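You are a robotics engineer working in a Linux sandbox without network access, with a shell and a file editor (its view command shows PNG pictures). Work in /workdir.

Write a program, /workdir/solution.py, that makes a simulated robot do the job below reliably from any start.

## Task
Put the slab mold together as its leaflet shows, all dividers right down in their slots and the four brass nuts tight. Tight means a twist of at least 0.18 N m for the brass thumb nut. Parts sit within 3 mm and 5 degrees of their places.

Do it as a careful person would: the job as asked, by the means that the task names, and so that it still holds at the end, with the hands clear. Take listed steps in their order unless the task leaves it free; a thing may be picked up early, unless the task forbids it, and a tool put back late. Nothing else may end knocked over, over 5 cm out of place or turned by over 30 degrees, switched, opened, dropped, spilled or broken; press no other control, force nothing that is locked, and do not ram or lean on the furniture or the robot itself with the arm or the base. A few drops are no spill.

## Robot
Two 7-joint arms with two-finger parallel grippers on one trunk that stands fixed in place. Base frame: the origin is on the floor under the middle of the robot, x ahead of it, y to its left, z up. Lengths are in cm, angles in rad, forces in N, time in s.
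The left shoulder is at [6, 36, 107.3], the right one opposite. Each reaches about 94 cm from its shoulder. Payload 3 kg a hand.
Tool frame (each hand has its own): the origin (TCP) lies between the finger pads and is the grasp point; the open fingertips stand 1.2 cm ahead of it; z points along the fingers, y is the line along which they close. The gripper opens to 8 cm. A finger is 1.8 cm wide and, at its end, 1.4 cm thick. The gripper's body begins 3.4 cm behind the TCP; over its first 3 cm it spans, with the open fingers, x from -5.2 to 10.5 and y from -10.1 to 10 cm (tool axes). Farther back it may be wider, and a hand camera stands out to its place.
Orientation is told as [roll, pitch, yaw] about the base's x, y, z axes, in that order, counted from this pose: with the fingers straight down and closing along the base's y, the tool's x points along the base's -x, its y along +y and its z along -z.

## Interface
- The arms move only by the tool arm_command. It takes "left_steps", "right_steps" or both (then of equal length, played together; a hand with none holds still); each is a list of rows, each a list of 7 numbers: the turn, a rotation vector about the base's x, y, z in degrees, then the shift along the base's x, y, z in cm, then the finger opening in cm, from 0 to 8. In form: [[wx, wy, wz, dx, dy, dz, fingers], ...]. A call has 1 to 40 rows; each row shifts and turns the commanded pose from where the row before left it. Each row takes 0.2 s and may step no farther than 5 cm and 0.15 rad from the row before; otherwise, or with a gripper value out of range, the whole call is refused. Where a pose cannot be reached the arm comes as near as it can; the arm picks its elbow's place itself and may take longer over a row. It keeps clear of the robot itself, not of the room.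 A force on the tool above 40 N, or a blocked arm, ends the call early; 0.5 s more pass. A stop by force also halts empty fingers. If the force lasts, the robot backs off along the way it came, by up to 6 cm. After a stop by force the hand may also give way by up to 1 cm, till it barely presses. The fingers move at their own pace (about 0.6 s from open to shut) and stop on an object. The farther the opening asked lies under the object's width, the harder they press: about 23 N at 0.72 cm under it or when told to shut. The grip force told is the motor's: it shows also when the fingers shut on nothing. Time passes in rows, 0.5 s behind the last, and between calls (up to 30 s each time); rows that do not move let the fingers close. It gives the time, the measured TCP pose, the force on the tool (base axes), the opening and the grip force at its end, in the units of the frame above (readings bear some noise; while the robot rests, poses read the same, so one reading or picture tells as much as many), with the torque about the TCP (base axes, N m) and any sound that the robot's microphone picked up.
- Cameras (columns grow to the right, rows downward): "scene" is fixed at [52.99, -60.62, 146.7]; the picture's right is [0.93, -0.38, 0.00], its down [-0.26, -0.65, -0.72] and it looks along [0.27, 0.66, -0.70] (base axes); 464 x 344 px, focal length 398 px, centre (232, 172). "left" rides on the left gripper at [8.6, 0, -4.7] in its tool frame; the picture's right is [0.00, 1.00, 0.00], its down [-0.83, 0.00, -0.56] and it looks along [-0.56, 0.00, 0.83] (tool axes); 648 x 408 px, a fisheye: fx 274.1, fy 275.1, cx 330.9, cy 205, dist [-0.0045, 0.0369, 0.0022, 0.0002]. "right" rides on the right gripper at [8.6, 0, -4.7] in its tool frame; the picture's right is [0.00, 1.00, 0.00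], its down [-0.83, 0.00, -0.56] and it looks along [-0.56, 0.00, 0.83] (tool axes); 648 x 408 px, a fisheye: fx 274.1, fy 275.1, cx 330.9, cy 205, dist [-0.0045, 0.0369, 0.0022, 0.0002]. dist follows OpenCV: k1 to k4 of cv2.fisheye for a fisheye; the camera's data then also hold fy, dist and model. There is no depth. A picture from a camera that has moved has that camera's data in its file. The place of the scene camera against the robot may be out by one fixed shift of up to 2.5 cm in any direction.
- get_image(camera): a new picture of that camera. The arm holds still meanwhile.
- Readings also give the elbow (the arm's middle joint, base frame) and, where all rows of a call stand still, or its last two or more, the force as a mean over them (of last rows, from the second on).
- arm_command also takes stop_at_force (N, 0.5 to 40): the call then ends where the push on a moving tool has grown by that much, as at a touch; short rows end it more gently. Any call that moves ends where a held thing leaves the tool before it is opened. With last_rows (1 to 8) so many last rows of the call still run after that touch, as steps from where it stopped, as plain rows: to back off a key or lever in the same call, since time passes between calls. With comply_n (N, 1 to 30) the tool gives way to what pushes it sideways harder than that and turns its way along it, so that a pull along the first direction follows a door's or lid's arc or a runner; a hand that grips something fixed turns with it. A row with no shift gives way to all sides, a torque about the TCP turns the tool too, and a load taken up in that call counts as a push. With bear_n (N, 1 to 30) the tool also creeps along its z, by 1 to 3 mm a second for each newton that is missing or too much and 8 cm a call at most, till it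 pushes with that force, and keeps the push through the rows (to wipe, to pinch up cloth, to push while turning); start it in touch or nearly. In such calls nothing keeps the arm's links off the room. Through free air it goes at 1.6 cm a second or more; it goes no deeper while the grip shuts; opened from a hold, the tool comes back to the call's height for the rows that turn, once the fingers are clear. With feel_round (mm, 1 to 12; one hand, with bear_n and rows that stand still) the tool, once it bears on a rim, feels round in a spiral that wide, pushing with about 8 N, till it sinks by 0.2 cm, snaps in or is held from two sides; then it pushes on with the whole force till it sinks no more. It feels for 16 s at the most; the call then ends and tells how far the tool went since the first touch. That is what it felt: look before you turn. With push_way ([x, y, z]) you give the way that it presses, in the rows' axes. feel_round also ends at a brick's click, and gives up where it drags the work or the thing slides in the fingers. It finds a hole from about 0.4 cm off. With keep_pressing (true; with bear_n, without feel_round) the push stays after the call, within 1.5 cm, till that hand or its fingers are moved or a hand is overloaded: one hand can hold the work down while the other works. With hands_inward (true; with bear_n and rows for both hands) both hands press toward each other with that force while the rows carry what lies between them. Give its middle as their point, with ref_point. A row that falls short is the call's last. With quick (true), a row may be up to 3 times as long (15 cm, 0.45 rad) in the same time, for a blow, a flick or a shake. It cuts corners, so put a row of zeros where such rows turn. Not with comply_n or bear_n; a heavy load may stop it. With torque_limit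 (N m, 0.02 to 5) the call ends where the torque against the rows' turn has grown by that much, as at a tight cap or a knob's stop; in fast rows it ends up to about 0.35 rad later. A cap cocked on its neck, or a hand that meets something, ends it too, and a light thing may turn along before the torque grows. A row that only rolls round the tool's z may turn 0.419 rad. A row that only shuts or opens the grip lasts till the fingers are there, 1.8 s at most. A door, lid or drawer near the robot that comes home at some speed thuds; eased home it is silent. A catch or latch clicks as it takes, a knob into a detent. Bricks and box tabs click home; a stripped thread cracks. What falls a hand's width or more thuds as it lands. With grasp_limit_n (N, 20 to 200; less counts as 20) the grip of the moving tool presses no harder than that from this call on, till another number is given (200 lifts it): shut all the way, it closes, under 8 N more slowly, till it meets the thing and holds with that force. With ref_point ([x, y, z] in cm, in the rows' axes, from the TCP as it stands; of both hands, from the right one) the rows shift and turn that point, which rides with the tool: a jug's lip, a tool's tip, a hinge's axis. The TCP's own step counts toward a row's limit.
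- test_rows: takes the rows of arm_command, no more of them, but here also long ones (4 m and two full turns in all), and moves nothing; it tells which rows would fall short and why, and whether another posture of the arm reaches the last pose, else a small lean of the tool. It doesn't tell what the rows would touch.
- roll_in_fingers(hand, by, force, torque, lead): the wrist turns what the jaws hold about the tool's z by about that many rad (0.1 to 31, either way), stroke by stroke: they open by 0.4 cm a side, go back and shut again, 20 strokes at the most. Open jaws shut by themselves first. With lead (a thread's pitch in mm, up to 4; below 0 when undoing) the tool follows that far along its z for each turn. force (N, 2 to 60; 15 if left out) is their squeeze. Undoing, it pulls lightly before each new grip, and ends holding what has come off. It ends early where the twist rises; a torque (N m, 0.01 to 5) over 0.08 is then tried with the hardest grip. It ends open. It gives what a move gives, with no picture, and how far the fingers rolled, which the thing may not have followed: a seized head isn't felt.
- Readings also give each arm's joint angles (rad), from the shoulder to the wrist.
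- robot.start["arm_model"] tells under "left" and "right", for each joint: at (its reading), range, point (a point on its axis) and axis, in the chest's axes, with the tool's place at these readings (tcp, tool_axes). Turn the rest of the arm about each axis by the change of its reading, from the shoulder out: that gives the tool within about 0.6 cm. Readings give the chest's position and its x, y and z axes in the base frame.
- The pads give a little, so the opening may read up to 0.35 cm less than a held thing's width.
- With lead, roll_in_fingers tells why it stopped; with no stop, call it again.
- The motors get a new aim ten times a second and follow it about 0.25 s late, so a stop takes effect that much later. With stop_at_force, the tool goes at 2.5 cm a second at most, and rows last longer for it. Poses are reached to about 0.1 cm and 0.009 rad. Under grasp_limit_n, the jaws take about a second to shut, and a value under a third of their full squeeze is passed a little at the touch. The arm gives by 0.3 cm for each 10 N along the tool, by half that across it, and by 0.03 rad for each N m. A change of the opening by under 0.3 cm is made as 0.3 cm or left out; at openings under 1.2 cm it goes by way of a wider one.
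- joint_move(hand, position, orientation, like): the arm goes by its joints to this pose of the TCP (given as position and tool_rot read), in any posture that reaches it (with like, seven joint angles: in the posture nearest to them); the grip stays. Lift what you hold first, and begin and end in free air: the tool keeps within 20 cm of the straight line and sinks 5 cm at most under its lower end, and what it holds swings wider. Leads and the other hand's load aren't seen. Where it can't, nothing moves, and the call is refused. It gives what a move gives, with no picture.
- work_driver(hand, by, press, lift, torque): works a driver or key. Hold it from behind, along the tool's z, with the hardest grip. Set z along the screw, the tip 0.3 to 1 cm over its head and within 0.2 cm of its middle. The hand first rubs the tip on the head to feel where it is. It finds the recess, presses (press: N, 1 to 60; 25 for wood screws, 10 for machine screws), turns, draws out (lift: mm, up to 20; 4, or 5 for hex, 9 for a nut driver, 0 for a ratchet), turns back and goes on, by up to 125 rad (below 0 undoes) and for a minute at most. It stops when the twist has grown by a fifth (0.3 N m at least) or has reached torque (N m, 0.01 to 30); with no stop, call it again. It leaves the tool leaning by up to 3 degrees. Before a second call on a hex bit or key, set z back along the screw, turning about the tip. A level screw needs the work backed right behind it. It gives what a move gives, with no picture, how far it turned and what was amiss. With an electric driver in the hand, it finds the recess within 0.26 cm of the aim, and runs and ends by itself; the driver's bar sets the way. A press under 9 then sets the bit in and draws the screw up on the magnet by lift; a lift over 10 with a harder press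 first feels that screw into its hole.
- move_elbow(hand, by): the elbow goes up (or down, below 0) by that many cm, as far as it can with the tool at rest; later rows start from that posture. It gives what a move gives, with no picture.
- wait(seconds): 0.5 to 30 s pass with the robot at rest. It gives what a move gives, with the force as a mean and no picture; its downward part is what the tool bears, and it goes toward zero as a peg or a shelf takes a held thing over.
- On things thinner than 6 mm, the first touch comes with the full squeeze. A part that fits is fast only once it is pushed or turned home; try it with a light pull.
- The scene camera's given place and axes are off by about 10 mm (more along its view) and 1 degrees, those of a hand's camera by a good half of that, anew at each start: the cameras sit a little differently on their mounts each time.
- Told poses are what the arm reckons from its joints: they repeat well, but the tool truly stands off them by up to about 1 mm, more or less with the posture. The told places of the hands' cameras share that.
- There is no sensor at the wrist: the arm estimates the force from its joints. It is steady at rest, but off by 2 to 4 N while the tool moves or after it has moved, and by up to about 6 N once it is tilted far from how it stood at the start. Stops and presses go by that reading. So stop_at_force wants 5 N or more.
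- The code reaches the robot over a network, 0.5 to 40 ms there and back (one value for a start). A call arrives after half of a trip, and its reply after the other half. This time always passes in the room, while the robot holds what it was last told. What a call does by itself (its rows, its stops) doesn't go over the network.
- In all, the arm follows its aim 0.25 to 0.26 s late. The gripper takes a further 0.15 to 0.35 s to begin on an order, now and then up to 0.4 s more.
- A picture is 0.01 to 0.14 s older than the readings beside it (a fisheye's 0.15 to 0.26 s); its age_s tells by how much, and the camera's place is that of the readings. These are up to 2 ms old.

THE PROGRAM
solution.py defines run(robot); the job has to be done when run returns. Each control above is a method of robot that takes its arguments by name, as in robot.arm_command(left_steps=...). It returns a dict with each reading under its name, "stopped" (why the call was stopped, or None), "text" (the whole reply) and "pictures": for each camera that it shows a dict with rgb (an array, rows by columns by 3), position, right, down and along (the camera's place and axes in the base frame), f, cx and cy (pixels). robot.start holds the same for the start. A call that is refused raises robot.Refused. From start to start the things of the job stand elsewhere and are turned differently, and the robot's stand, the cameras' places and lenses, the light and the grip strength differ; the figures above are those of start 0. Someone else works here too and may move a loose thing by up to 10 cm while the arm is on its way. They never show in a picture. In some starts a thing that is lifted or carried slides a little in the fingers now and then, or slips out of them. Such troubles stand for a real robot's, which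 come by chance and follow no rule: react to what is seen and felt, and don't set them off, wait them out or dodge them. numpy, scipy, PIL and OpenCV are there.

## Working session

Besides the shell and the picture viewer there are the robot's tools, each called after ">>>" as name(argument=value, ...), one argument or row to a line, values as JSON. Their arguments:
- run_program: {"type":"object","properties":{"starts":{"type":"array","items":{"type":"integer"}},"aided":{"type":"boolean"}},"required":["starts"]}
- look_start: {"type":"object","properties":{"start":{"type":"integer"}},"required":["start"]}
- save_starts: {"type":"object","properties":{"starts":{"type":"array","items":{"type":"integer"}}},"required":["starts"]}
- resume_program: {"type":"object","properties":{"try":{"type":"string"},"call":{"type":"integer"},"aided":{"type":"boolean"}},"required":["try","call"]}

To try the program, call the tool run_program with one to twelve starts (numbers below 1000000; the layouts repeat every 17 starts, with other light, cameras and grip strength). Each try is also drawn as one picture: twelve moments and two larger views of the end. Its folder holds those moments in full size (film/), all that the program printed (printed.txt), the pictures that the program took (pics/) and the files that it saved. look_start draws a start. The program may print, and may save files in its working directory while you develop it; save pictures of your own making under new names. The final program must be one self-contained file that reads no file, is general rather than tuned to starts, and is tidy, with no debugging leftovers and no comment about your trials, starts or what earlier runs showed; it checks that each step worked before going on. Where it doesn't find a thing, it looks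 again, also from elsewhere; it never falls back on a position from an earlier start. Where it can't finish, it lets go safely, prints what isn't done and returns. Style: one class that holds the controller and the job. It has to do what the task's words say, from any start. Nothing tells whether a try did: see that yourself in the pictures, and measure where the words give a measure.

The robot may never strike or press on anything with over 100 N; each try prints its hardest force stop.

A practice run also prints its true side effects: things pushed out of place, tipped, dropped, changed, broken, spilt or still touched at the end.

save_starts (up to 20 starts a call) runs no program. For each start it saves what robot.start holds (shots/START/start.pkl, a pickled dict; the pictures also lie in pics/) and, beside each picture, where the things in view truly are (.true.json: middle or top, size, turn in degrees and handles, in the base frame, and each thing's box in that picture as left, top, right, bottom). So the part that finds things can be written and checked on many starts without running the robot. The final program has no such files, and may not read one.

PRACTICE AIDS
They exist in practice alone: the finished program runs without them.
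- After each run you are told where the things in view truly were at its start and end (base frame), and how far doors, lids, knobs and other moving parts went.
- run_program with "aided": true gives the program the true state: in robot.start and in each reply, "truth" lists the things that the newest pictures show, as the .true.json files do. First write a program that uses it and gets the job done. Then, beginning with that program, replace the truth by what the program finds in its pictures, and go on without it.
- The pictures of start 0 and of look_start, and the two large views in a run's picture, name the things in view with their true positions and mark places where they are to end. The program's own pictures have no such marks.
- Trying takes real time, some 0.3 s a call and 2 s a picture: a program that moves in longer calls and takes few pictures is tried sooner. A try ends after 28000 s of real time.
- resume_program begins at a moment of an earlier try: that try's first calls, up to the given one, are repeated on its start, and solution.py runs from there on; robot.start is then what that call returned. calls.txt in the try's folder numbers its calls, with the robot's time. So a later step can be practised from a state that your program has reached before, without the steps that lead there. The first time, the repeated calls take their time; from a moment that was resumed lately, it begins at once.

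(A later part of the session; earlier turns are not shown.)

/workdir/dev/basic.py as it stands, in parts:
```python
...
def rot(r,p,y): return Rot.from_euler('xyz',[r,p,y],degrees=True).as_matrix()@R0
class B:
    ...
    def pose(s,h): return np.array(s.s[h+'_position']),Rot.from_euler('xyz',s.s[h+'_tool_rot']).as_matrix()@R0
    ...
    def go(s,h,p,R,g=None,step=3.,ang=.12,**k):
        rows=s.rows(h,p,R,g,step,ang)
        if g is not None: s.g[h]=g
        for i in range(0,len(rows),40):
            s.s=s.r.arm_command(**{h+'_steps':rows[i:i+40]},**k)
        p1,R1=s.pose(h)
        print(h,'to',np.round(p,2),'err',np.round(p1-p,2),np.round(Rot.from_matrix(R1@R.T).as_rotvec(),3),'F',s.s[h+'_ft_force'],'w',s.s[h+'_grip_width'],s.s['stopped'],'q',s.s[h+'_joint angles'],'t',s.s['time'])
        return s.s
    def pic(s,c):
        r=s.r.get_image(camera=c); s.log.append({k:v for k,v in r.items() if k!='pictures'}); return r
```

View /workdir/v/a.png

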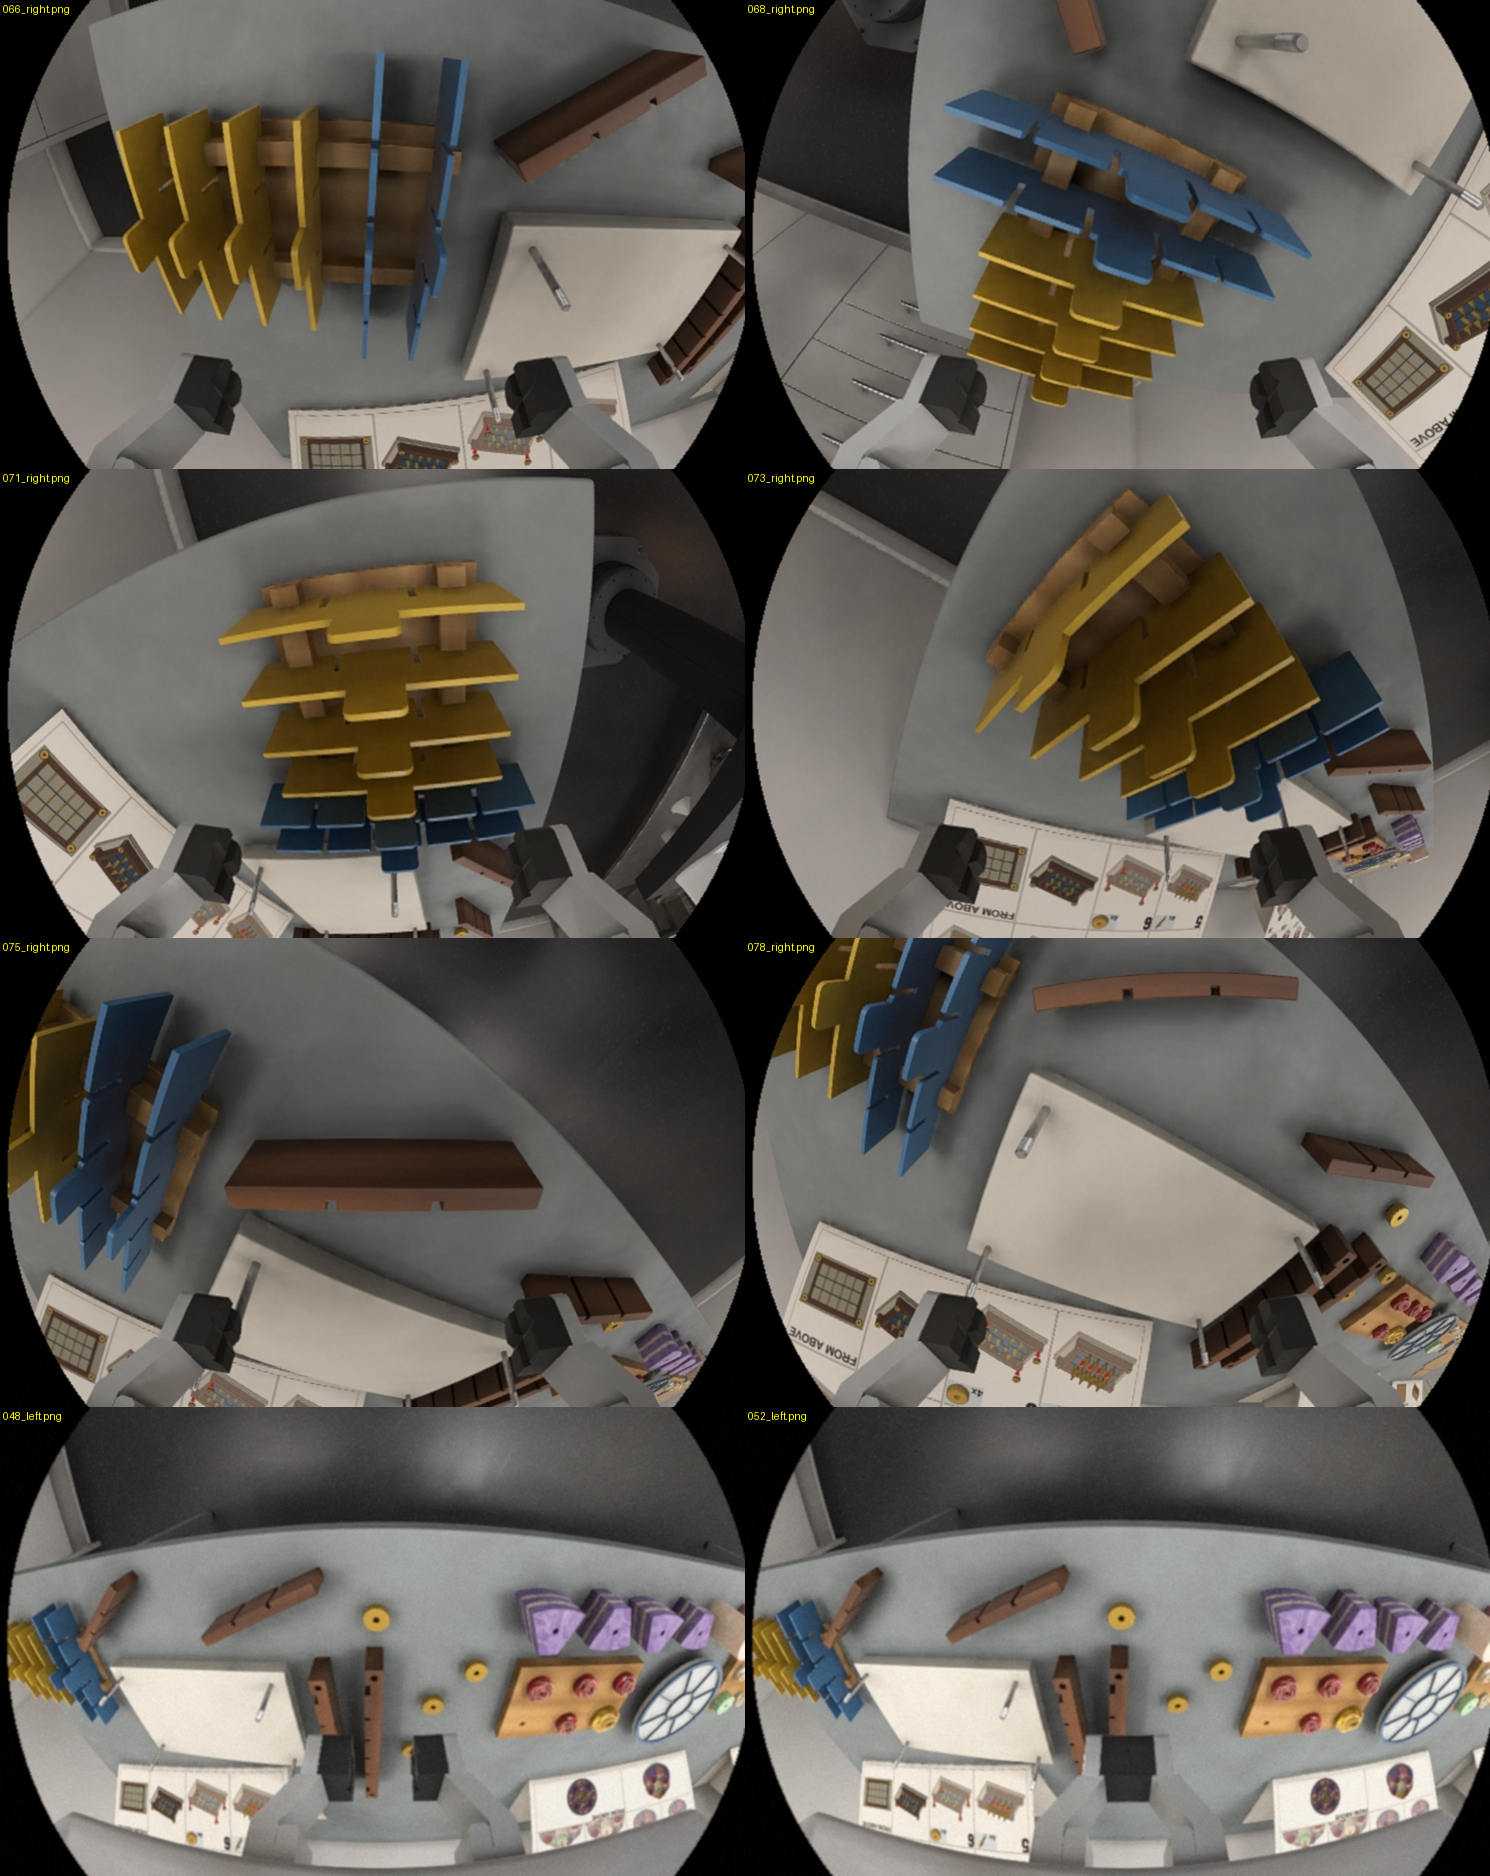

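```bash
cd /workdir; cp dev/basic.py solution.py; cat >> solution.py <<'E'
def run(robot):
    b=B(robot)
    b.go('right',[45,-45,105],rot(0,0,0))
    b.go('left',[74,10,90],rot(0,0,0),0)
    def st(row,n=1,tag='',**k):
        b.s=robot.arm_command(left_steps=[list(row)+[0]]*n,**k)
        print(tag,row,n,b.s['left_position'],b.s['left_tool_rot'],b.s['left_ft_force'],b.s['left_moment'],b.s['left_joint angles'],b.s['time'],b.s['stopped'])
    z=[0]*6
    for i in range(3): st(z)
    b.s=robot.wait(seconds=2); print(b.s['left_position'],b.s['left_tool_rot'])
    for ax in (3,4,5):
        for sg in (1,-1):
            for i in range(5):
                r=list(z); r[ax]=.04*sg; st(r)
    for ax in (0,2):
        for sg in (1,-1):
            for i in range(5):
                r=list(z); r[ax]=.15*sg; st(r)
    for i in range(3):
        st([0,0,0,0,0,2]); st([0,0,0,0,0,-2])
    st([0,0,0,0,0,.1],20); st([0,0,0,0,0,-.1],20)
    b.go('left',[70.5,18,86],rot(0,0,0),0)
    b.go('left',[70.5,18,81],rot(0,0,0),0)
    b.pic('left')
    st([0,0,0,.15,0,0],25,stop_at_force=15); print(b.s['text'])
    st(z,3)
    b.pic('left')
    b.go('left',[69,18,88],rot(0,0,0),0)
    b.pic('left')
E
```

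```text
(no output)
```

>>> run_program(
  starts=[0],
  aided=true,
)

```text
start 0: the program ran to its end; ended at 71 s after 72 calls; force stops 0; side effects: none; picture: runs/004_start0/film.png
truly, at the start (base frame, cm): long mold wall middle [83.0, 24.2, 76.0], turned 3.0 degrees; short mold wall middle [63.7, -2.0, 76.0], turned 125.0 degrees; long divider middle [71.7, -11.4, 77.5], turned -3.0 degrees; long mold wall middle [81.7, 28.8, 76.0], turned -2.0 degrees; short mold wall middle [63.9, 18.7, 76.0], turned -67.0 degrees; long divider middle [71.5, -14.7, 77.5], turned -3.0 degrees; cross divider middle [71.3, -18.0, 77.5], turned -3.0 degrees; cross divider middle [71.1, -21.3, 77.5], turned -3.0 degrees; cross divider middle [70.9, -24.5, 77.5], turned -3.0 degrees; cross divider middle [70.7, -27.8, 77.5], turned -3.0 degrees; brass thumb nut middle [72.1, 40.1, 74.7], turned 162.0 degrees; brass thumb nut middle [65.7, 29.4, 74.7], turned 2.0 degrees; brass thumb nut middle [77.1, 35.8, 74.7], turned -150.0 degrees; brass thumb nut middle [85.8, 33.9, 74.7], turned 105.0 degrees; divider holder middle [71.2, -19.6, 74.9], turned -93.0 degrees; purple soap wedge middle [65.1, 45.8, 76.2], turned -179.0 degrees
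truly, at the end (base frame, cm): long mold wall middle [83.0, 24.2, 76.0], turned 3.0 degrees; short mold wall middle [63.7, -2.0, 76.0], turned 125.0 degrees; long divider middle [71.7, -11.4, 77.5], turned -3.0 degrees; long mold wall middle [81.7, 28.8, 76.0], turned -2.0 degrees; short mold wall middle [63.9, 18.7, 76.0], turned -67.0 degrees; long divider middle [71.5, -14.7, 77.5], turned -3.0 degrees; cross divider middle [71.3, -18.0, 77.5], turned -3.0 degrees; cross divider middle [71.1, -21.3, 77.5], turned -3.0 degrees; cross divider middle [70.9, -24.5, 77.5], turned -3.0 degrees; cross divider middle [70.7, -27.8, 77.5], turned -3.0 degrees; brass thumb nut middle [72.1, 40.1, 74.7], turned 162.0 degrees; brass thumb nut middle [65.7, 29.4, 74.7], turned 2.0 degrees; brass thumb nut middle [77.1, 35.8, 74.7], turned -150.0 degrees; brass thumb nut middle [85.8, 33.9, 74.7], turned 105.0 degrees; slab mold base middle [81.1, 7.0, 77.7], turned -95.0 degrees; purple soap wedge middle [65.1, 45.8, 76.2], turned -179.0 degrees
8, 0.7] [0.08, 0.05, -0.08] [0.22, 0.726, 0.194, 1.401, -0.147, 1.03, 0.443] 49.6 None
 [0, 0, 0, 0, 0, -2] 1 [74.01, 9.93, 90.1] [-0.002, 0.002, 0.002] [-1.7, -2.3, 2.1] [0.22, -0.05, 0.04] [0.223, 0.752, 0.188, 1.408, -0.15, 0.997, 0.447] 50.3 None
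 [0, 0, 0, 0, 0, 2] 1 [73.98, 9.94, 91.97] [-0.002, 0.004, 0.002] [-1.4, -1.0, 0.0] [0.18, -0.13, -0.04] [0.222, 0.726, 0.192, 1.401, -0.145, 1.03, 0.443] 51.0 None
 [0, 0, 0, 0, 0, -2] 1 [73.98, 9.9, 90.07] [-0.002, 0.002, 0.002] [-1.1, -1.2, 0.7] [0.14, -0.13, 0.02] [0.225, 0.752, 0.187, 1.408, -0.15, 0.997, 0.445] 51.7 None
 [0, 0, 0, 0, 0, 0.1] 20 [73.94, 9.96, 92.02] [-0.002, 0.002, 0.002] [-1.2, 0.1, 0.5] [0.06, -0.09, -0.01] [0.223, 0.724, 0.19, 1.403, -0.143, 1.03, 0.442] 56.2 None
 [0, 0, 0, 0, 0, -0.1] 20 [74.02, 10.01, 90.03] [-0.002, 0.004, 0.002] [-1.8, -0.5, 0.3] [-0.01, -0.22, 0.04] [0.225, 0.752, 0.185, 1.408, -0.148, 0.997, 0.443] 60.7 None
left to [70.5 18.  86. ] err [-0.02 -0.02  0.09] [ 0.005 -0.004  0.   ] F [-1.1, -1.7, 2.2] w 0.0 None q [0.126, 0.632, 0.166, 1.731, -0.145, 0.789, 0.363] t 62.2
left to [70.5 18.  81. ] err [-0.03 -0.05 -0.03] [-0.003  0.002 -0.001] F [-0.7, -1.8, 0.3] w 0.0 None q [0.131, 0.728, 0.155, 1.716, -0.152, 0.71, 0.363] t 63.1
 [0, 0, 0, 0.15, 0, 0] 25 [74.11, 18.03, 81.05] [-0.003, 0.003, 0.0] [-6.5, -0.4, 4.6] [0.26, -0.14, -0.07] [0.134, 0.822, 0.148, 1.536, -0.148, 0.796, 0.34] 68.6 None
time: 68.6
left_position: [74.11, 18.03, 81.05]
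left_tool_rot: [-0.003, 0.003, 0.0]
left_ft_force: [-6.5, -0.4, 4.6]
left_moment: [0.26, -0.14, -0.07]
left_grip_width: 0.0
left_gripper_force: 18.0
left_joint angles: [0.134, 0.822, 0.148, 1.536, -0.148, 0.796, 0.34]
left_elbow: [34.31, 31.01, 122.8]
right_position: [45.03, -45.03, 105.06]
right_tool_rot: [0.0, 0.0, 0.002]
right_ft_force: [-0.6, 0.3, 0.7]
right_moment: [0.0, -0.08, 0.03]
right_grip_width: 7.99
right_gripper_force: 0.1
right_joint angles: [0.084, -0.445, -0.297, 2.562, -0.148, 1.011, -0.108]
right_elbow: [-0.2, -38.9, 139.2]
left joints allow a turn about the tool's z of: [4.363, -2.269]
chest position: [-0.02, -0.01, 107.29]
chest axes: [[1.0, 0.0, 0.0002], [0.0, 1.0, 0.0], [-0.0002, 0.0, 1.0]]
 [0, 0, 0, 0, 0, 0] 3 [74.11, 18.03, 81.05] [-0.003, 0.003, 0.0] [-6.2, -0.5, 4.1] [0.26, -0.14, -0.05] [0.134, 0.822, 0.148, 1.536, -0.148, 0.796, 0.34] 69.7 None
left to [69 18 88] err [ 0.14 -0.01 -0.24] [-0.003  0.     0.   ] F [-1.5, -1.7, 0.4] w 0.0 None q [0.12, 0.567, 0.173, 1.791, -0.126, 0.792, 0.354] t 70.9
```

```bash
cd /workdir; d=$(ls -d runs/*/ | tail -1); head -72 $d/printed.txt | cut -c1-190 | sed 's/, / /g'; tail -5 $d/printed.txt
```

```text
right to [ 45 -45 105] err [ 0.04 -0.05  0.05] [0.    0.    0.002] F [0.2 0.7 0.7] w 7.99 None q [0.084 -0.443 -0.297 2.562 -0.15 1.011 -0.108] t 3.7
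left to [74 10 90] err [-0.02 -0.07  0.  ] [0.002 0.    0.002] F [-1.7 0.2 0.3] w 0.0 None q [0.222 0.752 0.192 1.41 -0.157 0.993 0.45] t 6.8
 [0 0 0 0 0 0] 1 [73.98 9.96 90.03] [0.0 -0.004 0.001] [-0.9 -0.2 0.5] [-0.06 0.05 -0.05] [0.22 0.749 0.192 1.415 -0.157 0.988 0.45] 7.5 None
 [0 0 0 0 0 0] 1 [73.97 9.95 90.04] [0.0 -0.004 0.001] [-1.0 -0.1 0.4] [-0.07 0.02 -0.06] [0.22 0.749 0.192 1.415 -0.157 0.988 0.45] 8.2 None
 [0 0 0 0 0 0] 1 [73.97 9.96 90.03] [0.0 -0.004 0.001] [-0.9 -0.3 0.4] [-0.03 0.04 -0.05] [0.22 0.749 0.192 1.415 -0.157 0.988 0.45] 8.9 None
[73.97 9.96 90.03] [0.0 -0.004 0.001]
 [0 0 0 0.04 0 0] 1 [73.97 9.96 90.03] [0.0 -0.004 0.001] [-0.8 -0.3 0.3] [-0.05 0.05 -0.06] [0.22 0.749 0.192 1.415 -0.157 0.988 0.45] 12.2 None
 [0 0 0 0.04 0 0] 1 [74.07 9.9 90.0] [0.0 -0.004 0.001] [-1.8 -0.4 0.2] [0.0 -0.1 0.0] [0.222 0.754 0.192 1.41 -0.157 0.99 0.45] 12.9 None
 [0 0 0 0.04 0 0] 1 [74.12 10.02 90.03] [0.0 -0.004 0.001] [-1.5 -0.3 -0.7] [-0.05 -0.11 -0.03] [0.22 0.752 0.192 1.41 -0.157 0.99 0.449] 13.6 None
 [0 0 0 0.04 0 0] 1 [74.12 10.02 90.02] [0.0 -0.004 0.001] [-1.7 -0.3 -0.7] [-0.04 -0.13 -0.01] [0.22 0.752 0.192 1.41 -0.157 0.99 0.449] 14.3 None
 [0 0 0 0.04 0 0] 1 [74.19 9.94 90.0] [0.0 -0.004 0.001] [-0.9 0.2 0.1] [-0.08 -0.02 -0.07] [0.22 0.757 0.192 1.403 -0.157 0.993 0.449] 15.0 None
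 [0 0 0 -0.04 0 0] 1 [74.2 9.95 90.02] [0.0 -0.004 0.001] [-0.7 0.0 -0.1] [-0.08 -0.01 -0.06] [0.22 0.756 0.192 1.405 -0.157 0.993 0.449] 15.8 None
 [0 0 0 -0.04 0 0] 1 [74.1 9.98 90.04] [0.0 -0.004 0.001] [-0.7 -0.1 0.4] [0.03 -0.01 -0.09] [0.22 0.752 0.192 1.41 -0.157 0.99 0.449] 16.5 None
 [0 0 0 -0.04 0 0] 1 [74.09 9.98 90.02] [0.0 -0.004 0.001] [-0.8 -0.1 0.1] [0.03 -0.02 -0.11] [0.22 0.752 0.192 1.41 -0.157 0.99 0.449] 17.2 None
 [0 0 0 -0.04 0 0] 1 [73.99 9.93 90.05] [0.0 -0.004 0.001] [-0.6 0.4 -0.1] [-0.01 0.02 -0.1] [0.22 0.749 0.192 1.417 -0.157 0.986 0.45] 17.9 None
 [0 0 0 -0.04 0 0] 1 [73.98 9.94 90.02] [0.0 -0.004 0.001] [-0.7 0.3 -0.1] [0.02 0.01 -0.09] [0.22 0.749 0.192 1.417 -0.157 0.988 0.45] 18.6 None
 [0 0 0 0 0.04 0] 1 [73.98 9.94 90.01] [0.0 -0.004 0.001] [-0.8 0.4 -0.1] [-0.01 -0.01 -0.12] [0.22 0.749 0.192 1.417 -0.157 0.988 0.45] 19.3 None
 [0 0 0 0 0.04 0] 1 [74.01 10.06 90.01] [0.0 -0.004 0.001] [0.8 -0.5 -0.9] [0.11 0.15 -0.08] [0.22 0.749 0.192 1.417 -0.157 0.988 0.449] 20.1 None
 [0 0 0 0 0.04 0] 1 [74.01 10.05 90.0] [0.0 -0.004 0.001] [0.6 -0.4 -1.0] [0.1 0.13 -0.08] [0.22 0.749 0.192 1.417 -0.157 0.988 0.449] 20.8 None
 [0 0 0 0 0.04 0] 1 [73.97 10.17 90.01] [0.0 -0.004 0.001] [-1.3 -0.7 -1.7] [0.08 -0.1 -0.07] [0.216 0.745 0.192 1.422 -0.157 0.984 0.447] 21.5 None
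 [0 0 0 0 0.04 0] 1 [73.96 10.16 90.0] [0.0 -0.004 0.001] [-1.3 -0.3 -1.6] [0.05 -0.08 -0.06] [0.218 0.745 0.192 1.422 -0.157 0.984 0.447] 22.2 None
 [0 0 0 0 -0.04 0] 1 [73.96 10.16 89.99] [0.0 -0.004 0.001] [-1.6 -0.4 -1.5] [0.05 -0.12 -0.06] [0.218 0.745 0.192 1.422 -0.157 0.984 0.447] 22.9 None
 [0 0 0 0 -0.04 0] 1 [73.98 10.09 90.0] [0.0 -0.004 0.001] [-0.7 -1.5 0.1] [0.16 -0.01 0.04] [0.218 0.749 0.192 1.419 -0.157 0.988 0.449] 23.6 None
 [0 0 0 0 -0.04 0] 1 [73.96 10.0 90.03] [0.0 -0.004 0.001] [-0.8 -1.1 -0.1] [0.04 -0.01 0.09] [0.22 0.747 0.192 1.419 -0.157 0.986 0.449] 24.4 None
 [0 0 0 0 -0.04 0] 1 [73.97 10.01 90.04] [0.0 -0.004 0.001] [-0.7 -1.2 -0.1] [0.05 0.0 0.1] [0.22 0.747 0.192 1.419 -0.157 0.986 0.449] 25.1 None
 [0 0 0 0 -0.04 0] 1 [73.96 10.01 90.03] [0.0 -0.004 0.001] [-0.8 -1.0 0.0] [0.04 0.0 0.08] [0.22 0.747 0.192 1.419 -0.157 0.986 0.449] 25.8 None
 [0 0 0 0 0 0.04] 1 [73.96 10.01 90.03] [0.0 -0.004 0.001] [-1.0 -1.2 0.0] [0.06 -0.03 0.06] [0.22 0.747 0.192 1.419 -0.157 0.986 0.449] 26.5 None
 [0 0 0 0 0 0.04] 1 [73.99 10.01 90.16] [0.0 -0.004 0.001] [0.2 -0.5 0.4] [0.02 0.08 0.07] [0.22 0.745 0.192 1.419 -0.157 0.988 0.449] 27.2 None
 [0 0 0 0 0 0.04] 1 [73.98 10.01 90.14] [0.0 -0.004 0.001] [0.2 -0.6 0.4] [0.03 0.11 0.09] [0.22 0.747 0.192 1.419 -0.157 0.988 0.449] 27.9 None
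 [0 0 0 0 0 0.04] 1 [73.98 10.01 90.14] [0.0 -0.004 0.001] [0.3 -0.5 0.4] [0.01 0.11 0.08] [0.22 0.747 0.192 1.419 -0.157 0.988 0.449] 28.6 None
 [0 0 0 0 0 0.04] 1 [73.97 10.01 90.24] [0.0 -0.004 0.001] [-0.1 -0.2 0.8] [0.0 0.08 0.08] [0.22 0.745 0.192 1.417 -0.157 0.99 0.449] 29.4 None
 [0 0 0 0 0 -0.04] 1 [73.97 10.02 90.22] [0.0 -0.004 0.001] [-0.1 -0.3 0.8] [0.0 0.07 0.06] [0.22 0.745 0.192 1.417 -0.157 0.99 0.449] 30.1 None
 [0 0 0 0 0 -0.04] 1 [73.98 10.0 90.12] [0.0 -0.004 0.001] [-0.7 -2.4 1.0] [0.2 0.03 0.08] [0.22 0.747 0.192 1.419 -0.157 0.988 0.449] 30.8 None
 [0 0 0 0 0 -0.04] 1 [73.98 10.0 90.13] [0.0 -0.004 0.001] [-0.7 -2.5 1.0] [0.22 0.03 0.09] [0.22 0.747 0.192 1.419 -0.157 0.988 0.449] 31.5 None
 [0 0 0 0 0 -0.04] 1 [73.98 10.0 90.14] [0.0 -0.004 0.001] [-0.7 -2.7 1.0] [0.21 0.01 0.08] [0.22 0.747 0.192 1.419 -0.157 0.988 0.449] 32.2 None
 [0 0 0 0 0 -0.04] 1 [73.95 10.0 90.03] [0.0 -0.004 0.001] [0.1 -3.8 0.2] [0.32 0.08 0.12] [0.22 0.747 0.192 1.419 -0.157 0.986 0.449] 32.9 None
 [0.15 0 0 0 0 0] 1 [73.95 10.0 90.05] [0.0 -0.004 0.001] [0.1 -3.6 0.4] [0.31 0.07 0.11] [0.22 0.747 0.192 1.419 -0.157 0.986 0.449] 33.7 None
 [0.15 0 0 0 0 0] 1 [73.93 9.93 90.0] [0.009 0.002 0.001] [-1.7 -2.2 0.7] [0.15 -0.11 0.13] [0.227 0.752 0.188 1.408 -0.162 1.0 0.454] 34.4 None
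 [0.15 0 0 0 0 0] 1 [73.94 9.97 90.07] [0.007 0.0 0.001] [-1.3 -2.4 0.1] [0.23 -0.09 0.12] [0.225 0.75 0.188 1.412 -0.161 0.997 0.454] 35.1 None
 [0.15 0 0 0 0 0] 1 [73.93 9.97 90.06] [0.007 0.0 0.001] [-1.1 -2.4 -0.1] [0.24 -0.07 0.13] [0.225 0.75 0.188 1.412 -0.161 0.997 0.454] 35.8 None
 [0.15 0 0 0 0 0] 1 [73.92 9.92 90.06] [0.014 -0.004 0.002] [-1.8 -2.8 0.3] [0.27 -0.18 0.07] [0.23 0.75 0.185 1.412 -0.168 0.997 0.459] 36.5 None
 [-0.15 0 0 0 0 0] 1 [73.93 9.95 90.07] [0.014 -0.004 0.002] [-1.7 -2.4 0.0] [0.24 -0.17 0.06] [0.23 0.749 0.185 1.412 -0.168 0.997 0.459] 37.2 None
 [-0.15 0 0 0 0 0] 1 [73.93 9.96 90.07] [0.007 0.0 0.002] [0.0 -3.1 1.1] [0.33 0.03 0.0] [0.225 0.75 0.188 1.412 -0.161 0.997 0.454] 38.0 None
 [-0.15 0 0 0 0 0] 1 [73.93 9.96 90.07] [0.007 0.0 0.002] [0.2 -2.9 1.1] [0.32 0.05 -0.01] [0.225 0.75 0.188 1.412 -0.161 0.997 0.454] 38.7 None
 [-0.15 0 0 0 0 0] 1 [73.93 9.96 90.07] [0.007 0.0 0.002] [0.2 -2.8 1.2] [0.28 0.05 0.0] [0.225 0.75 0.188 1.412 -0.161 0.997 0.454] 39.4 None
 [-0.15 0 0 0 0 0] 1 [73.95 10.0 90.07] [-0.002 0.002 0.002] [-0.3 -1.5 0.1] [0.11 0.0 0.04] [0.22 0.75 0.192 1.412 -0.154 0.997 0.449] 40.1 None
 [0 0 0.15 0 0 0] 1 [73.93 9.97 90.07] [-0.002 0.002 0.002] [-0.1 -1.6 0.1] [0.12 0.02 0.05] [0.22 0.75 0.192 1.412 -0.154 0.997 0.449] 40.8 None
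 [0 0 0.15 0 0 0] 1 [73.94 9.97 90.07] [-0.002 0.002 0.002] [0.0 -1.2 0.1] [0.09 0.02 0.04] [0.22 0.75 0.192 1.412 -0.154 0.997 0.449] 41.5 None
 [0 0 0.15 0 0 0] 1 [73.94 9.97 90.07] [-0.002 0.002 0.002] [-0.2 -1.6 0.3] [0.11 0.02 0.04] [0.22 0.75 0.192 1.412 -0.154 0.997 0.449] 42.2 None
 [0 0 0.15 0 0 0] 1 [73.93 9.96 90.07] [-0.002 0.002 0.011] [-0.2 -1.7 0.3] [0.13 0.03 0.02] [0.222 0.75 0.192 1.412 -0.152 0.997 0.456] 43.0 None
 [0 0 0.15 0 0 0] 1 [73.94 9.97 90.08] [-0.002 0.002 0.011] [-0.4 -1.5 0.7] [0.11 0.02 0.04] [0.222 0.75 0.192 1.412 -0.152 0.997 0.456] 43.7 None
 [0 0 -0.15 0 0 0] 1 [73.94 9.97 90.07] [-0.002 0.002 0.011] [-0.6 -1.5 0.5] [0.12 -0.01 0.04] [0.222 0.75 0.192 1.412 -0.152 0.997 0.456] 44.4 None
 [0 0 -0.15 0 0 0] 1 [73.94 9.97 90.07] [-0.002 0.002 0.011] [-0.5 -1.5 0.4] [0.11 -0.01 0.05] [0.222 0.75 0.192 1.412 -0.152 0.997 0.456] 45.1 None
 [0 0 -0.15 0 0 0] 1 [73.94 9.97 90.08] [-0.002 0.002 0.002] [0.2 -1.2 0.2] [0.08 0.11 -0.01] [0.22 0.75 0.192 1.412 -0.154 0.997 0.449] 45.8 None
 [0 0 -0.15 0 0 0] 1 [73.94 9.97 90.07] [-0.002 0.002 0.002] [0.3 -1.1 0.0] [0.06 0.13 -0.02] [0.22 0.75 0.192 1.412 -0.154 0.997 0.449] 46.5 None
 [0 0 -0.15 0 0 0] 1 [73.94 9.97 90.07] [-0.002 0.002 0.002] [0.2 -0.9 0.0] [0.05 0.11 -0.03] [0.22 0.75 0.192 1.412 -0.154 0.997 0.449] 47.3 None
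 [0 0 0 0 0 2] 1 [74.0 9.94 91.91] [-0.002 0.004 0.002] [-1.5 -2.2 1.0] [0.26 -0.09 0.04] [0.22 0.728 0.195 1.4 -0.148 1.031 0.445] 48.0 None
 [0 0 0 0 0 -2] 1 [73.99 9.93 90.02] [-0.002 0.004 0.002] [-1.2 -1.7 0.1] [0.18 -0.05 0.0] [0.222 0.754 0.19 1.408 -0.152 0.997 0.447] 48.9 None
 [0 0 0 0 0 2] 1 [73.96 9.95 92.02] [-0.002 0.004 0.002] [0.1 -1.8 0.7] [0.08 0.05 -0.08] [0.22 0.726 0.194 1.401 -0.147 1.03 0.443] 49.6 None
 [0 0 0 0 0 -2] 1 [74.01 9.93 90.1] [-0.002 0.002 0.002] [-1.7 -2.3 2.1] [0.22 -0.05 0.04] [0.223 0.752 0.188 1.408 -0.15 0.997 0.447] 50.3 None
 [0 0 0 0 0 2] 1 [73.98 9.94 91.97] [-0.002 0.004 0.002] [-1.4 -1.0 0.0] [0.18 -0.13 -0.04] [0.222 0.726 0.192 1.401 -0.145 1.03 0.443] 51.0 None
 [0 0 0 0 0 -2] 1 [73.98 9.9 90.07] [-0.002 0.002 0.002] [-1.1 -1.2 0.7] [0.14 -0.13 0.02] [0.225 0.752 0.187 1.408 -0.15 0.997 0.445] 51.7 None
 [0 0 0 0 0 0.1] 20 [73.94 9.96 92.02] [-0.002 0.002 0.002] [-1.2 0.1 0.5] [0.06 -0.09 -0.01] [0.223 0.724 0.19 1.403 -0.143 1.03 0.442] 56.2 None
 [0 0 0 0 0 -0.1] 20 [74.02 10.01 90.03] [-0.002 0.004 0.002] [-1.8 -0.5 0.3] [-0.01 -0.22 0.04] [0.225 0.752 0.185 1.408 -0.148 0.997 0.443] 60.7 None
left to [70.5 18.  86. ] err [-0.02 -0.02  0.09] [ 0.005 -0.004  0.   ] F [-1.1 -1.7 2.2] w 0.0 None q [0.126 0.632 0.166 1.731 -0.145 0.789 0.363] t 62.2
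left to [70.5 18.  81. ] err [-0.03 -0.05 -0.03] [-0.003  0.002 -0.001] F [-0.7 -1.8 0.3] w 0.0 None q [0.131 0.728 0.155 1.716 -0.152 0.71 0.363] t 63.1
 [0 0 0 0.15 0 0] 25 [74.11 18.03 81.05] [-0.003 0.003 0.0] [-6.5 -0.4 4.6] [0.26 -0.14 -0.07] [0.134 0.822 0.148 1.536 -0.148 0.796 0.34] 68.6 None
time: 68.6
left_position: [74.11 18.03 81.05]
left_tool_rot: [-0.003 0.003 0.0]
left_ft_force: [-6.5 -0.4 4.6]
left_moment: [0.26 -0.14 -0.07]
left joints allow a turn about the tool's z of: [4.363, -2.269]
chest position: [-0.02, -0.01, 107.29]
chest axes: [[1.0, 0.0, 0.0002], [0.0, 1.0, 0.0], [-0.0002, 0.0, 1.0]]
 [0, 0, 0, 0, 0, 0] 3 [74.11, 18.03, 81.05] [-0.003, 0.003, 0.0] [-6.2, -0.5, 4.1] [0.26, -0.14, -0.05] [0.134, 0.822, 0.148, 1.536, -0.148, 0.796, 0.34] 69.7 None
left to [69 18 88] err [ 0.14 -0.01 -0.24] [-0.003  0.     0.   ] F [-1.5, -1.7, 0.4] w 0.0 None q [0.12, 0.567, 0.173, 1.791, -0.126, 0.792, 0.354] t 70.9
```

```bash
cd /workdir; cp dev/basic.py solution.py; cat >> solution.py <<'E'
def run(robot):
    b=B(robot); rng=np.random.default_rng(0)
    b.go('right',[45,-45,105],rot(0,0,0))
    cp,cR=b.pose('left')
    L=[]
    def cmd(ps,g=0,**k):
        nonlocal cp,cR
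        rows=[]
        for p,R in ps:
            w=Rot.from_matrix(R@cR.T).as_rotvec(); d=p-cp
            n=int(max(1,np.ceil(np.linalg.norm(d)/3),np.ceil(np.linalg.norm(w)/.12)))
            rows+=[list(np.degrees(w/n))+list(d/n)+[g]]*n; cp,cR=p,R
        b.s=robot.arm_command(left_steps=rows,**k)
    def err(p,R):
        p1,R1=b.pose('left'); return np.r_[(p1-p)*10,Rot.from_matrix(R1@R.T).as_rotvec()*1000]
    for i in range(14):
        p=np.array([70,8,90.])+rng.uniform(-2,2,3); R=rot(0,0,-90+rng.uniform(-3,3))
        E=[]
        cmd([(p+[0,0,1],R),(p,R)]); E.append(err(p,R))
        cmd([(p,R)]); E.append(err(p,R))
        cmd([(p,Rot.from_rotvec([0,0,.04]).as_matrix()@R),(p,R)]); E.append(err(p,R))
        cmd([(p,Rot.from_rotvec([0,0,-.04]).as_matrix()@R),(p,R)]); E.append(err(p,R))
        cmd([(p+[0,0,.5],Rot.from_rotvec([0.04,0,0]).as_matrix()@R),(p,R)]); E.append(err(p,R))
        for k in range(4):
            e=E[-1]; cmd([(cp-e[:3]/10,Rot.from_rotvec(-e[3:]/1000).as_matrix()@cR)]); E.append(err(p,R))
        L.append(E)
    L=np.array(L); np.set_printoptions(precision=1,suppress=True,linewidth=200)
    print('mean\n',L.mean(0),'\nstd\n',L.std(0)); print(L[0],L[1],L[2],sep='\n'); np.save('L.npy',L)
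    E=[]
    for i in range(8):
        p=np.array([70,8,90.])+rng.uniform(-1,1,3); y=-90+rng.uniform(-3,3); R=rot(0,0,y)
        b.s=robot.joint_move(hand='left',position=list(p),orientation=[0,0,np.radians(y)]); E.append(np.r_[err(p,R),b.s['time']])
    print(np.array(E))
    b.go('left',[73.1,18,88],rot(0,0,0),4)
    b.go('left',[76,18,88],rot(0,0,0),0)
    b.go('left',[76,18,81],rot(0,0,0),0)
    b.go('left',[76,18,88],rot(0,0,0),0)
    b.go('left',[69,6.8,90],rot(0,0,0),0)
    b.go('left',[68.5,6.8,90],rot(0,0,90),0)
    b.go('left',[68.5,6.8,75.7],rot(0,0,90),0,stop_at_force=10)
    b.go('left',[76,6.8,75.7],rot(0,0,90),0,step=.4)
    b.go('left',[70,6.8,92],rot(0,0,90),0)
    b.go('left',[65,6.8,92],rot(0,0,0),0)
    b.pic('left')
E
```

```text
(no output)
```

>>> run_program(
  starts=[0],
)

```text
start 0: the program ran to its end; ended at 144 s after 146 calls; force stops 0; side effects: none; picture: runs/005_start0/film.png
truly, at the start (base frame, cm): long mold wall middle [83.0, 24.2, 76.0], turned 3.0 degrees; short mold wall middle [63.7, -2.0, 76.0], turned 125.0 degrees; long divider middle [71.7, -11.4, 77.5], turned -3.0 degrees; long mold wall middle [81.7, 28.8, 76.0], turned -2.0 degrees; short mold wall middle [63.9, 18.7, 76.0], turned -67.0 degrees; long divider middle [71.5, -14.7, 77.5], turned -3.0 degrees; cross divider middle [71.3, -18.0, 77.5], turned -3.0 degrees; cross divider middle [71.1, -21.3, 77.5], turned -3.0 degrees; cross divider middle [70.9, -24.5, 77.5], turned -3.0 degrees; cross divider middle [70.7, -27.8, 77.5], turned -3.0 degrees; brass thumb nut middle [72.1, 40.1, 74.7], turned 162.0 degrees; brass thumb nut middle [65.7, 29.4, 74.7], turned 2.0 degrees; brass thumb nut middle [77.1, 35.8, 74.7], turned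 -150.0 degrees; brass thumb nut middle [85.8, 33.9, 74.7], turned 105.0 degrees; divider holder middle [71.2, -19.6, 74.9], turned -93.0 degrees; purple soap wedge middle [65.1, 45.8, 76.2], turned -179.0 degrees
truly, at the end (base frame, cm): long mold wall middle [83.0, 24.2, 76.0], turned 3.0 degrees; short mold wall middle [63.7, -2.0, 76.0], turned 125.0 degrees; long divider middle [71.7, -11.4, 77.5], turned -3.0 degrees; long mold wall middle [81.7, 28.8, 76.0], turned -2.0 degrees; short mold wall middle [63.9, 18.7, 76.0], turned -67.0 degrees; long divider middle [71.5, -14.7, 77.5], turned -3.0 degrees; cross divider middle [71.3, -18.0, 77.5], turned -3.0 degrees; cross divider middle [71.1, -21.3, 77.5], turned -3.0 degrees; cross divider middle [70.9, -24.5, 77.5], turned -3.0 degrees; cross divider middle [70.7, -27.8, 77.5], turned -3.0 degrees; brass thumb nut middle [72.1, 40.1, 74.7], turned 162.0 degrees; brass thumb nut middle [65.7, 29.4, 74.7], turned 2.0 degrees; brass thumb nut middle [77.1, 35.8, 74.7], turned -150.0 degrees; brass thumb nut middle [85.8, 33.9, 74.7], turned 105.0 degrees; slab mold base middle [85.6, 6.7, 77.7], turned -90.0 degrees; divider holder middle [71.2, -19.6, 74.9], turned -93.0 degrees
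]
 [-0.2  0.   0.6 -6.8  3.4 -0.6]
 [-0.2  0.2 -0.5  2.  -0.1  0.4]]
[[-0.   0.8  1.3  0.  -2.   1.8]
 [ 0.2  0.6  0.4  2.  -1.9  1.8]
 [ 0.2  0.6  0.3  2.  -1.9  1.8]
 [ 0.2  0.7  0.2  2.  -2.  -3.2]
 [-0.1  0.1  0.9  0.1 -4.   2.8]
 [ 0.3  0.3 -0.5  3.9  5.1 -5.2]
 [-0.2 -0.5 -0.5  0.1 -4.   3.8]
 [-0.2  0.5  0.6 -4.2  6.9 -3.3]
 [-0.3  0.4 -0.2  0.1 -5.  -3.2]]
[[-0.1  0.6  0.4  4.2  3.8 -0.1]
 [-0.1  0.7  0.5  4.2  3.8 -0.1]
 [-0.1  0.5  0.5  4.2  3.8 -0.1]
 [-0.1  0.6  0.4  3.2  2.8 -3.1]
 [-0.5 -0.2  1.3  5.  -0.3  2.9]
 [ 0.8 -0.  -0.7 -3.9  2.2 -5.1]
 [-0.1  0.7  0.2 -3.9  2.2  2.9]
 [-0.9 -0.5  0.2  5.  -0.3 -5.1]
 [ 0.5  0.3 -0.7 -6.2 -4.7  2.9]]
[[ -0.2   0.1  -0.   -3.9   2.2  -3.3 110.2]
 [  0.2   0.    0.1  -4.   -0.   -1.6 111. ]
 [  0.   -0.3  -0.2  -3.1   1.9   0.5 111.7]
 [ -0.    0.4  -0.1  -3.1   1.9   2.1 112.5]
 [  0.6  -0.5  -0.1  -3.    1.   -2.4 113.3]
 [  0.2   0.5   0.1  -1.    1.   -4.  114.1]
 [  0.   -0.1  -0.1  -2.1   2.9   1.9 115. ]
 [  0.1   0.1   0.4  -4.    0.8   1.5 115.8]]
left to [73.1 18.  88. ] err [-0.  -0.1 -0. ] [0. 0. 0.] F [-2.3, -1.4, -1.0] w 4.0 None q [0.318, 0.67, -0.065, 1.597, 0.052, 0.885, 0.237] t 118.9
left to [76 18 88] err [ 0.   0.  -0.1] [-0. -0. -0.] F [-1.6, -3.0, 0.5] w 0.0 None q [0.3, 0.754, -0.061, 1.45, 0.054, 0.937, 0.216] t 120.1
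left to [76 18 81] err [-0.  -0.   0.1] [-0. -0.  0.] F [-0.6, -0.6, 0.4] w 0.0 None q [0.295, 0.871, -0.056, 1.435, 0.059, 0.838, 0.222] t 121.2
left to [76 18 88] err [ 0.   0.  -0.1] [0. 0. 0.] F [-1.2, -1.8, -0.6] w 0.0 None q [0.297, 0.754, -0.059, 1.45, 0.051, 0.939, 0.225] t 122.4
left to [69.   6.8 90. ] err [0.  0.1 0. ] [0. 0. 0.] F [-1.4, -0.6, 1.5] w 0.0 None q [0.485, 0.632, -0.063, 1.604, 0.047, 0.906, 0.407] t 124.6
left to [68.5  6.8 90. ] err [-0.1 -0.2  0.1] [-0.  0. -0.] F [-1.4, -1.1, 0.9] w 0.0 None q [0.714, 0.646, -0.328, 1.62, 0.25, 0.916, 1.864] t 128.8
left to [68.5  6.8 75.7] err [0. 0. 0.] [-0.  0. -0.] F [-1.2, 0.3, -0.3] w 0.0 None q [0.66, 0.906, -0.257, 1.569, 0.318, 0.709, 1.822] t 135.1
left to [76.   6.8 75.7] err [-0.3 -0.2 -0.1] [ 0.  0. -0.] F [-9.0, -1.7, 2.4] w 0.0 None q [0.571, 1.126, -0.26, 1.143, 0.293, 0.911, 1.841] t 139.4
left to [70.   6.8 92. ] err [ 0.2  0.2 -0. ] [ 0. -0.  0.] F [-1.4, -1.6, -2.1] w 0.0 None q [0.686, 0.663, -0.325, 1.538, 0.23, 0.979, 1.868] t 141.1
left to [65.   6.8 92. ] err [-0.1  0.1  0. ] [0. 0. 0.] F [-0.7, -0.7, 2.4] w 0.0 None q [0.503, 0.496, -0.049, 1.775, 0.026, 0.873, 0.447] t 144.4
```

```bash
cd /workdir; d=$(ls -d runs/*/ | tail -1); cat $d/printed.txt | cut -c1-150 | sed 's/, / /g'
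```

```text
right to [ 45 -45 105] err [-0.09 -0.1  -0.01] [0.    0.    0.002] F [0.5 -0.2 0.2] w 7.99 None q [0.082 -0.449 -0.298 2.567 -0.15 1.011 -0.11
mean
 [[-0.6  0.3  0.6  0.2  0.1 -0.7]
 [-0.7  0.4  0.5  0.5  0.2 -0.8]
 [-0.7  0.3  0.5  0.3  0.1  0.3]
 [-0.7  0.3  0.4  0.2  0.2 -2.6]
 [-0.7  0.3  0.8  0.7  0.3 -1.1]
 [-0.   0.  -0.5 -0.4  0.1 -0.2]
 [ 0.1  0.  -0.   0.3  1.8  0.5]
 [ 0.  -0.2  0.2 -0.3 -0.7 -1. ]
 [-0.1  0.2 -0.1 -0.9 -0.8 -0.4]] 
std
 [[0.3 0.3 0.4 2.1 2.1 2.6]
 [0.4 0.2 0.2 2.4 1.9 2.3]
 [0.4 0.2 0.3 2.4 1.9 1.8]
 [0.4 0.3 0.3 2.3 1.8 1.6]
 [0.3 0.4 0.3 2.2 2.1 2.8]
 [0.3 0.5 0.3 2.3 3.2 4.5]
 [0.4 0.5 0.5 3.  3.3 3. ]
 [0.4 0.5 0.4 3.  3.9 3. ]
 [0.4 0.5 0.5 3.1 3.6 3.8]]
[[-0.4  0.1  0.9 -0.2 -3.  -5.6]
 [-0.5  0.4  0.7 -0.2 -4.  -1.6]
 [-0.5  0.5  0.8 -0.2 -4.  -1.6]
 [-0.5  0.4  0.6 -0.2 -4.  -1.6]
 [-0.2  0.4  1.3  2.  -0.1  0.4]
 [-0.2  0.3 -0.4  2.  -0.1  0.4]
 [ 0.7 -0.4 -0.7  2.  -0.1  0.4]
 [-0.2  0.   0.6 -6.8  3.4 -0.6]
 [-0.2  0.2 -0.5  2.  -0.1  0.4]]
[[-0.   0.8  1.3  0.  -2.   1.8]
 [ 0.2  0.6  0.4  2.  -1.9  1.8]
 [ 0.2  0.6  0.3  2.  -1.9  1.8]
 [ 0.2  0.7  0.2  2.  -2.  -3.2]
 [-0.1  0.1  0.9  0.1 -4.   2.8]
 [ 0.3  0.3 -0.5  3.9  5.1 -5.2]
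 [-0.2 -0.5 -0.5  0.1 -4.   3.8]
 [-0.2  0.5  0.6 -4.2  6.9 -3.3]
 [-0.3  0.4 -0.2  0.1 -5.  -3.2]]
[[-0.1  0.6  0.4  4.2  3.8 -0.1]
 [-0.1  0.7  0.5  4.2  3.8 -0.1]
 [-0.1  0.5  0.5  4.2  3.8 -0.1]
 [-0.1  0.6  0.4  3.2  2.8 -3.1]
 [-0.5 -0.2  1.3  5.  -0.3  2.9]
 [ 0.8 -0.  -0.7 -3.9  2.2 -5.1]
 [-0.1  0.7  0.2 -3.9  2.2  2.9]
 [-0.9 -0.5  0.2  5.  -0.3 -5.1]
 [ 0.5  0.3 -0.7 -6.2 -4.7  2.9]]
[[ -0.2   0.1  -0.   -3.9   2.2  -3.3 110.2]
 [  0.2   0.    0.1  -4.   -0.   -1.6 111. ]
 [  0.   -0.3  -0.2  -3.1   1.9   0.5 111.7]
 [ -0.    0.4  -0.1  -3.1   1.9   2.1 112.5]
 [  0.6  -0.5  -0.1  -3.    1.   -2.4 113.3]
 [  0.2   0.5   0.1  -1.    1.   -4.  114.1]
 [  0.   -0.1  -0.1  -2.1   2.9   1.9 115. ]
 [  0.1   0.1   0.4  -4.    0.8   1.5 115.8]]
left to [73.1 18.  88. ] err [-0.  -0.1 -0. ] [0. 0. 0.] F [-2.3 -1.4 -1.0] w 4.0 None q [0.318 0.67 -0.065 1.597 0.052 0.885 0.237] t 118.9
left to [76 18 88] err [ 0.   0.  -0.1] [-0. -0. -0.] F [-1.6 -3.0 0.5] w 0.0 None q [0.3 0.754 -0.061 1.45 0.054 0.937 0.216] t 120.1
left to [76 18 81] err [-0.  -0.   0.1] [-0. -0.  0.] F [-0.6 -0.6 0.4] w 0.0 None q [0.295 0.871 -0.056 1.435 0.059 0.838 0.222] t 121.2
left to [76 18 88] err [ 0.   0.  -0.1] [0. 0. 0.] F [-1.2 -1.8 -0.6] w 0.0 None q [0.297 0.754 -0.059 1.45 0.051 0.939 0.225] t 122.4
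left to [69.   6.8 90. ] err [0.  0.1 0. ] [0. 0. 0.] F [-1.4 -0.6 1.5] w 0.0 None q [0.485 0.632 -0.063 1.604 0.047 0.906 0.407] t 124.6
left to [68.5  6.8 90. ] err [-0.1 -0.2  0.1] [-0.  0. -0.] F [-1.4 -1.1 0.9] w 0.0 None q [0.714 0.646 -0.328 1.62 0.25 0.916 1.864] t 128.8
left to [68.5  6.8 75.7] err [0. 0. 0.] [-0.  0. -0.] F [-1.2 0.3 -0.3] w 0.0 None q [0.66 0.906 -0.257 1.569 0.318 0.709 1.822] t 135.1
left to [76.   6.8 75.7] err [-0.3 -0.2 -0.1] [ 0.  0. -0.] F [-9.0 -1.7 2.4] w 0.0 None q [0.571 1.126 -0.26 1.143 0.293 0.911 1.841] t 139.4
left to [70.   6.8 92. ] err [ 0.2  0.2 -0. ] [ 0. -0.  0.] F [-1.4 -1.6 -2.1] w 0.0 None q [0.686 0.663 -0.325 1.538 0.23 0.979 1.868] t 141.
left to [65.   6.8 92. ] err [-0.1  0.1  0. ] [0. 0. 0.] F [-0.7 -0.7 2.4] w 0.0 None q [0.503 0.496 -0.049 1.775 0.026 0.873 0.447] t 144.4
```

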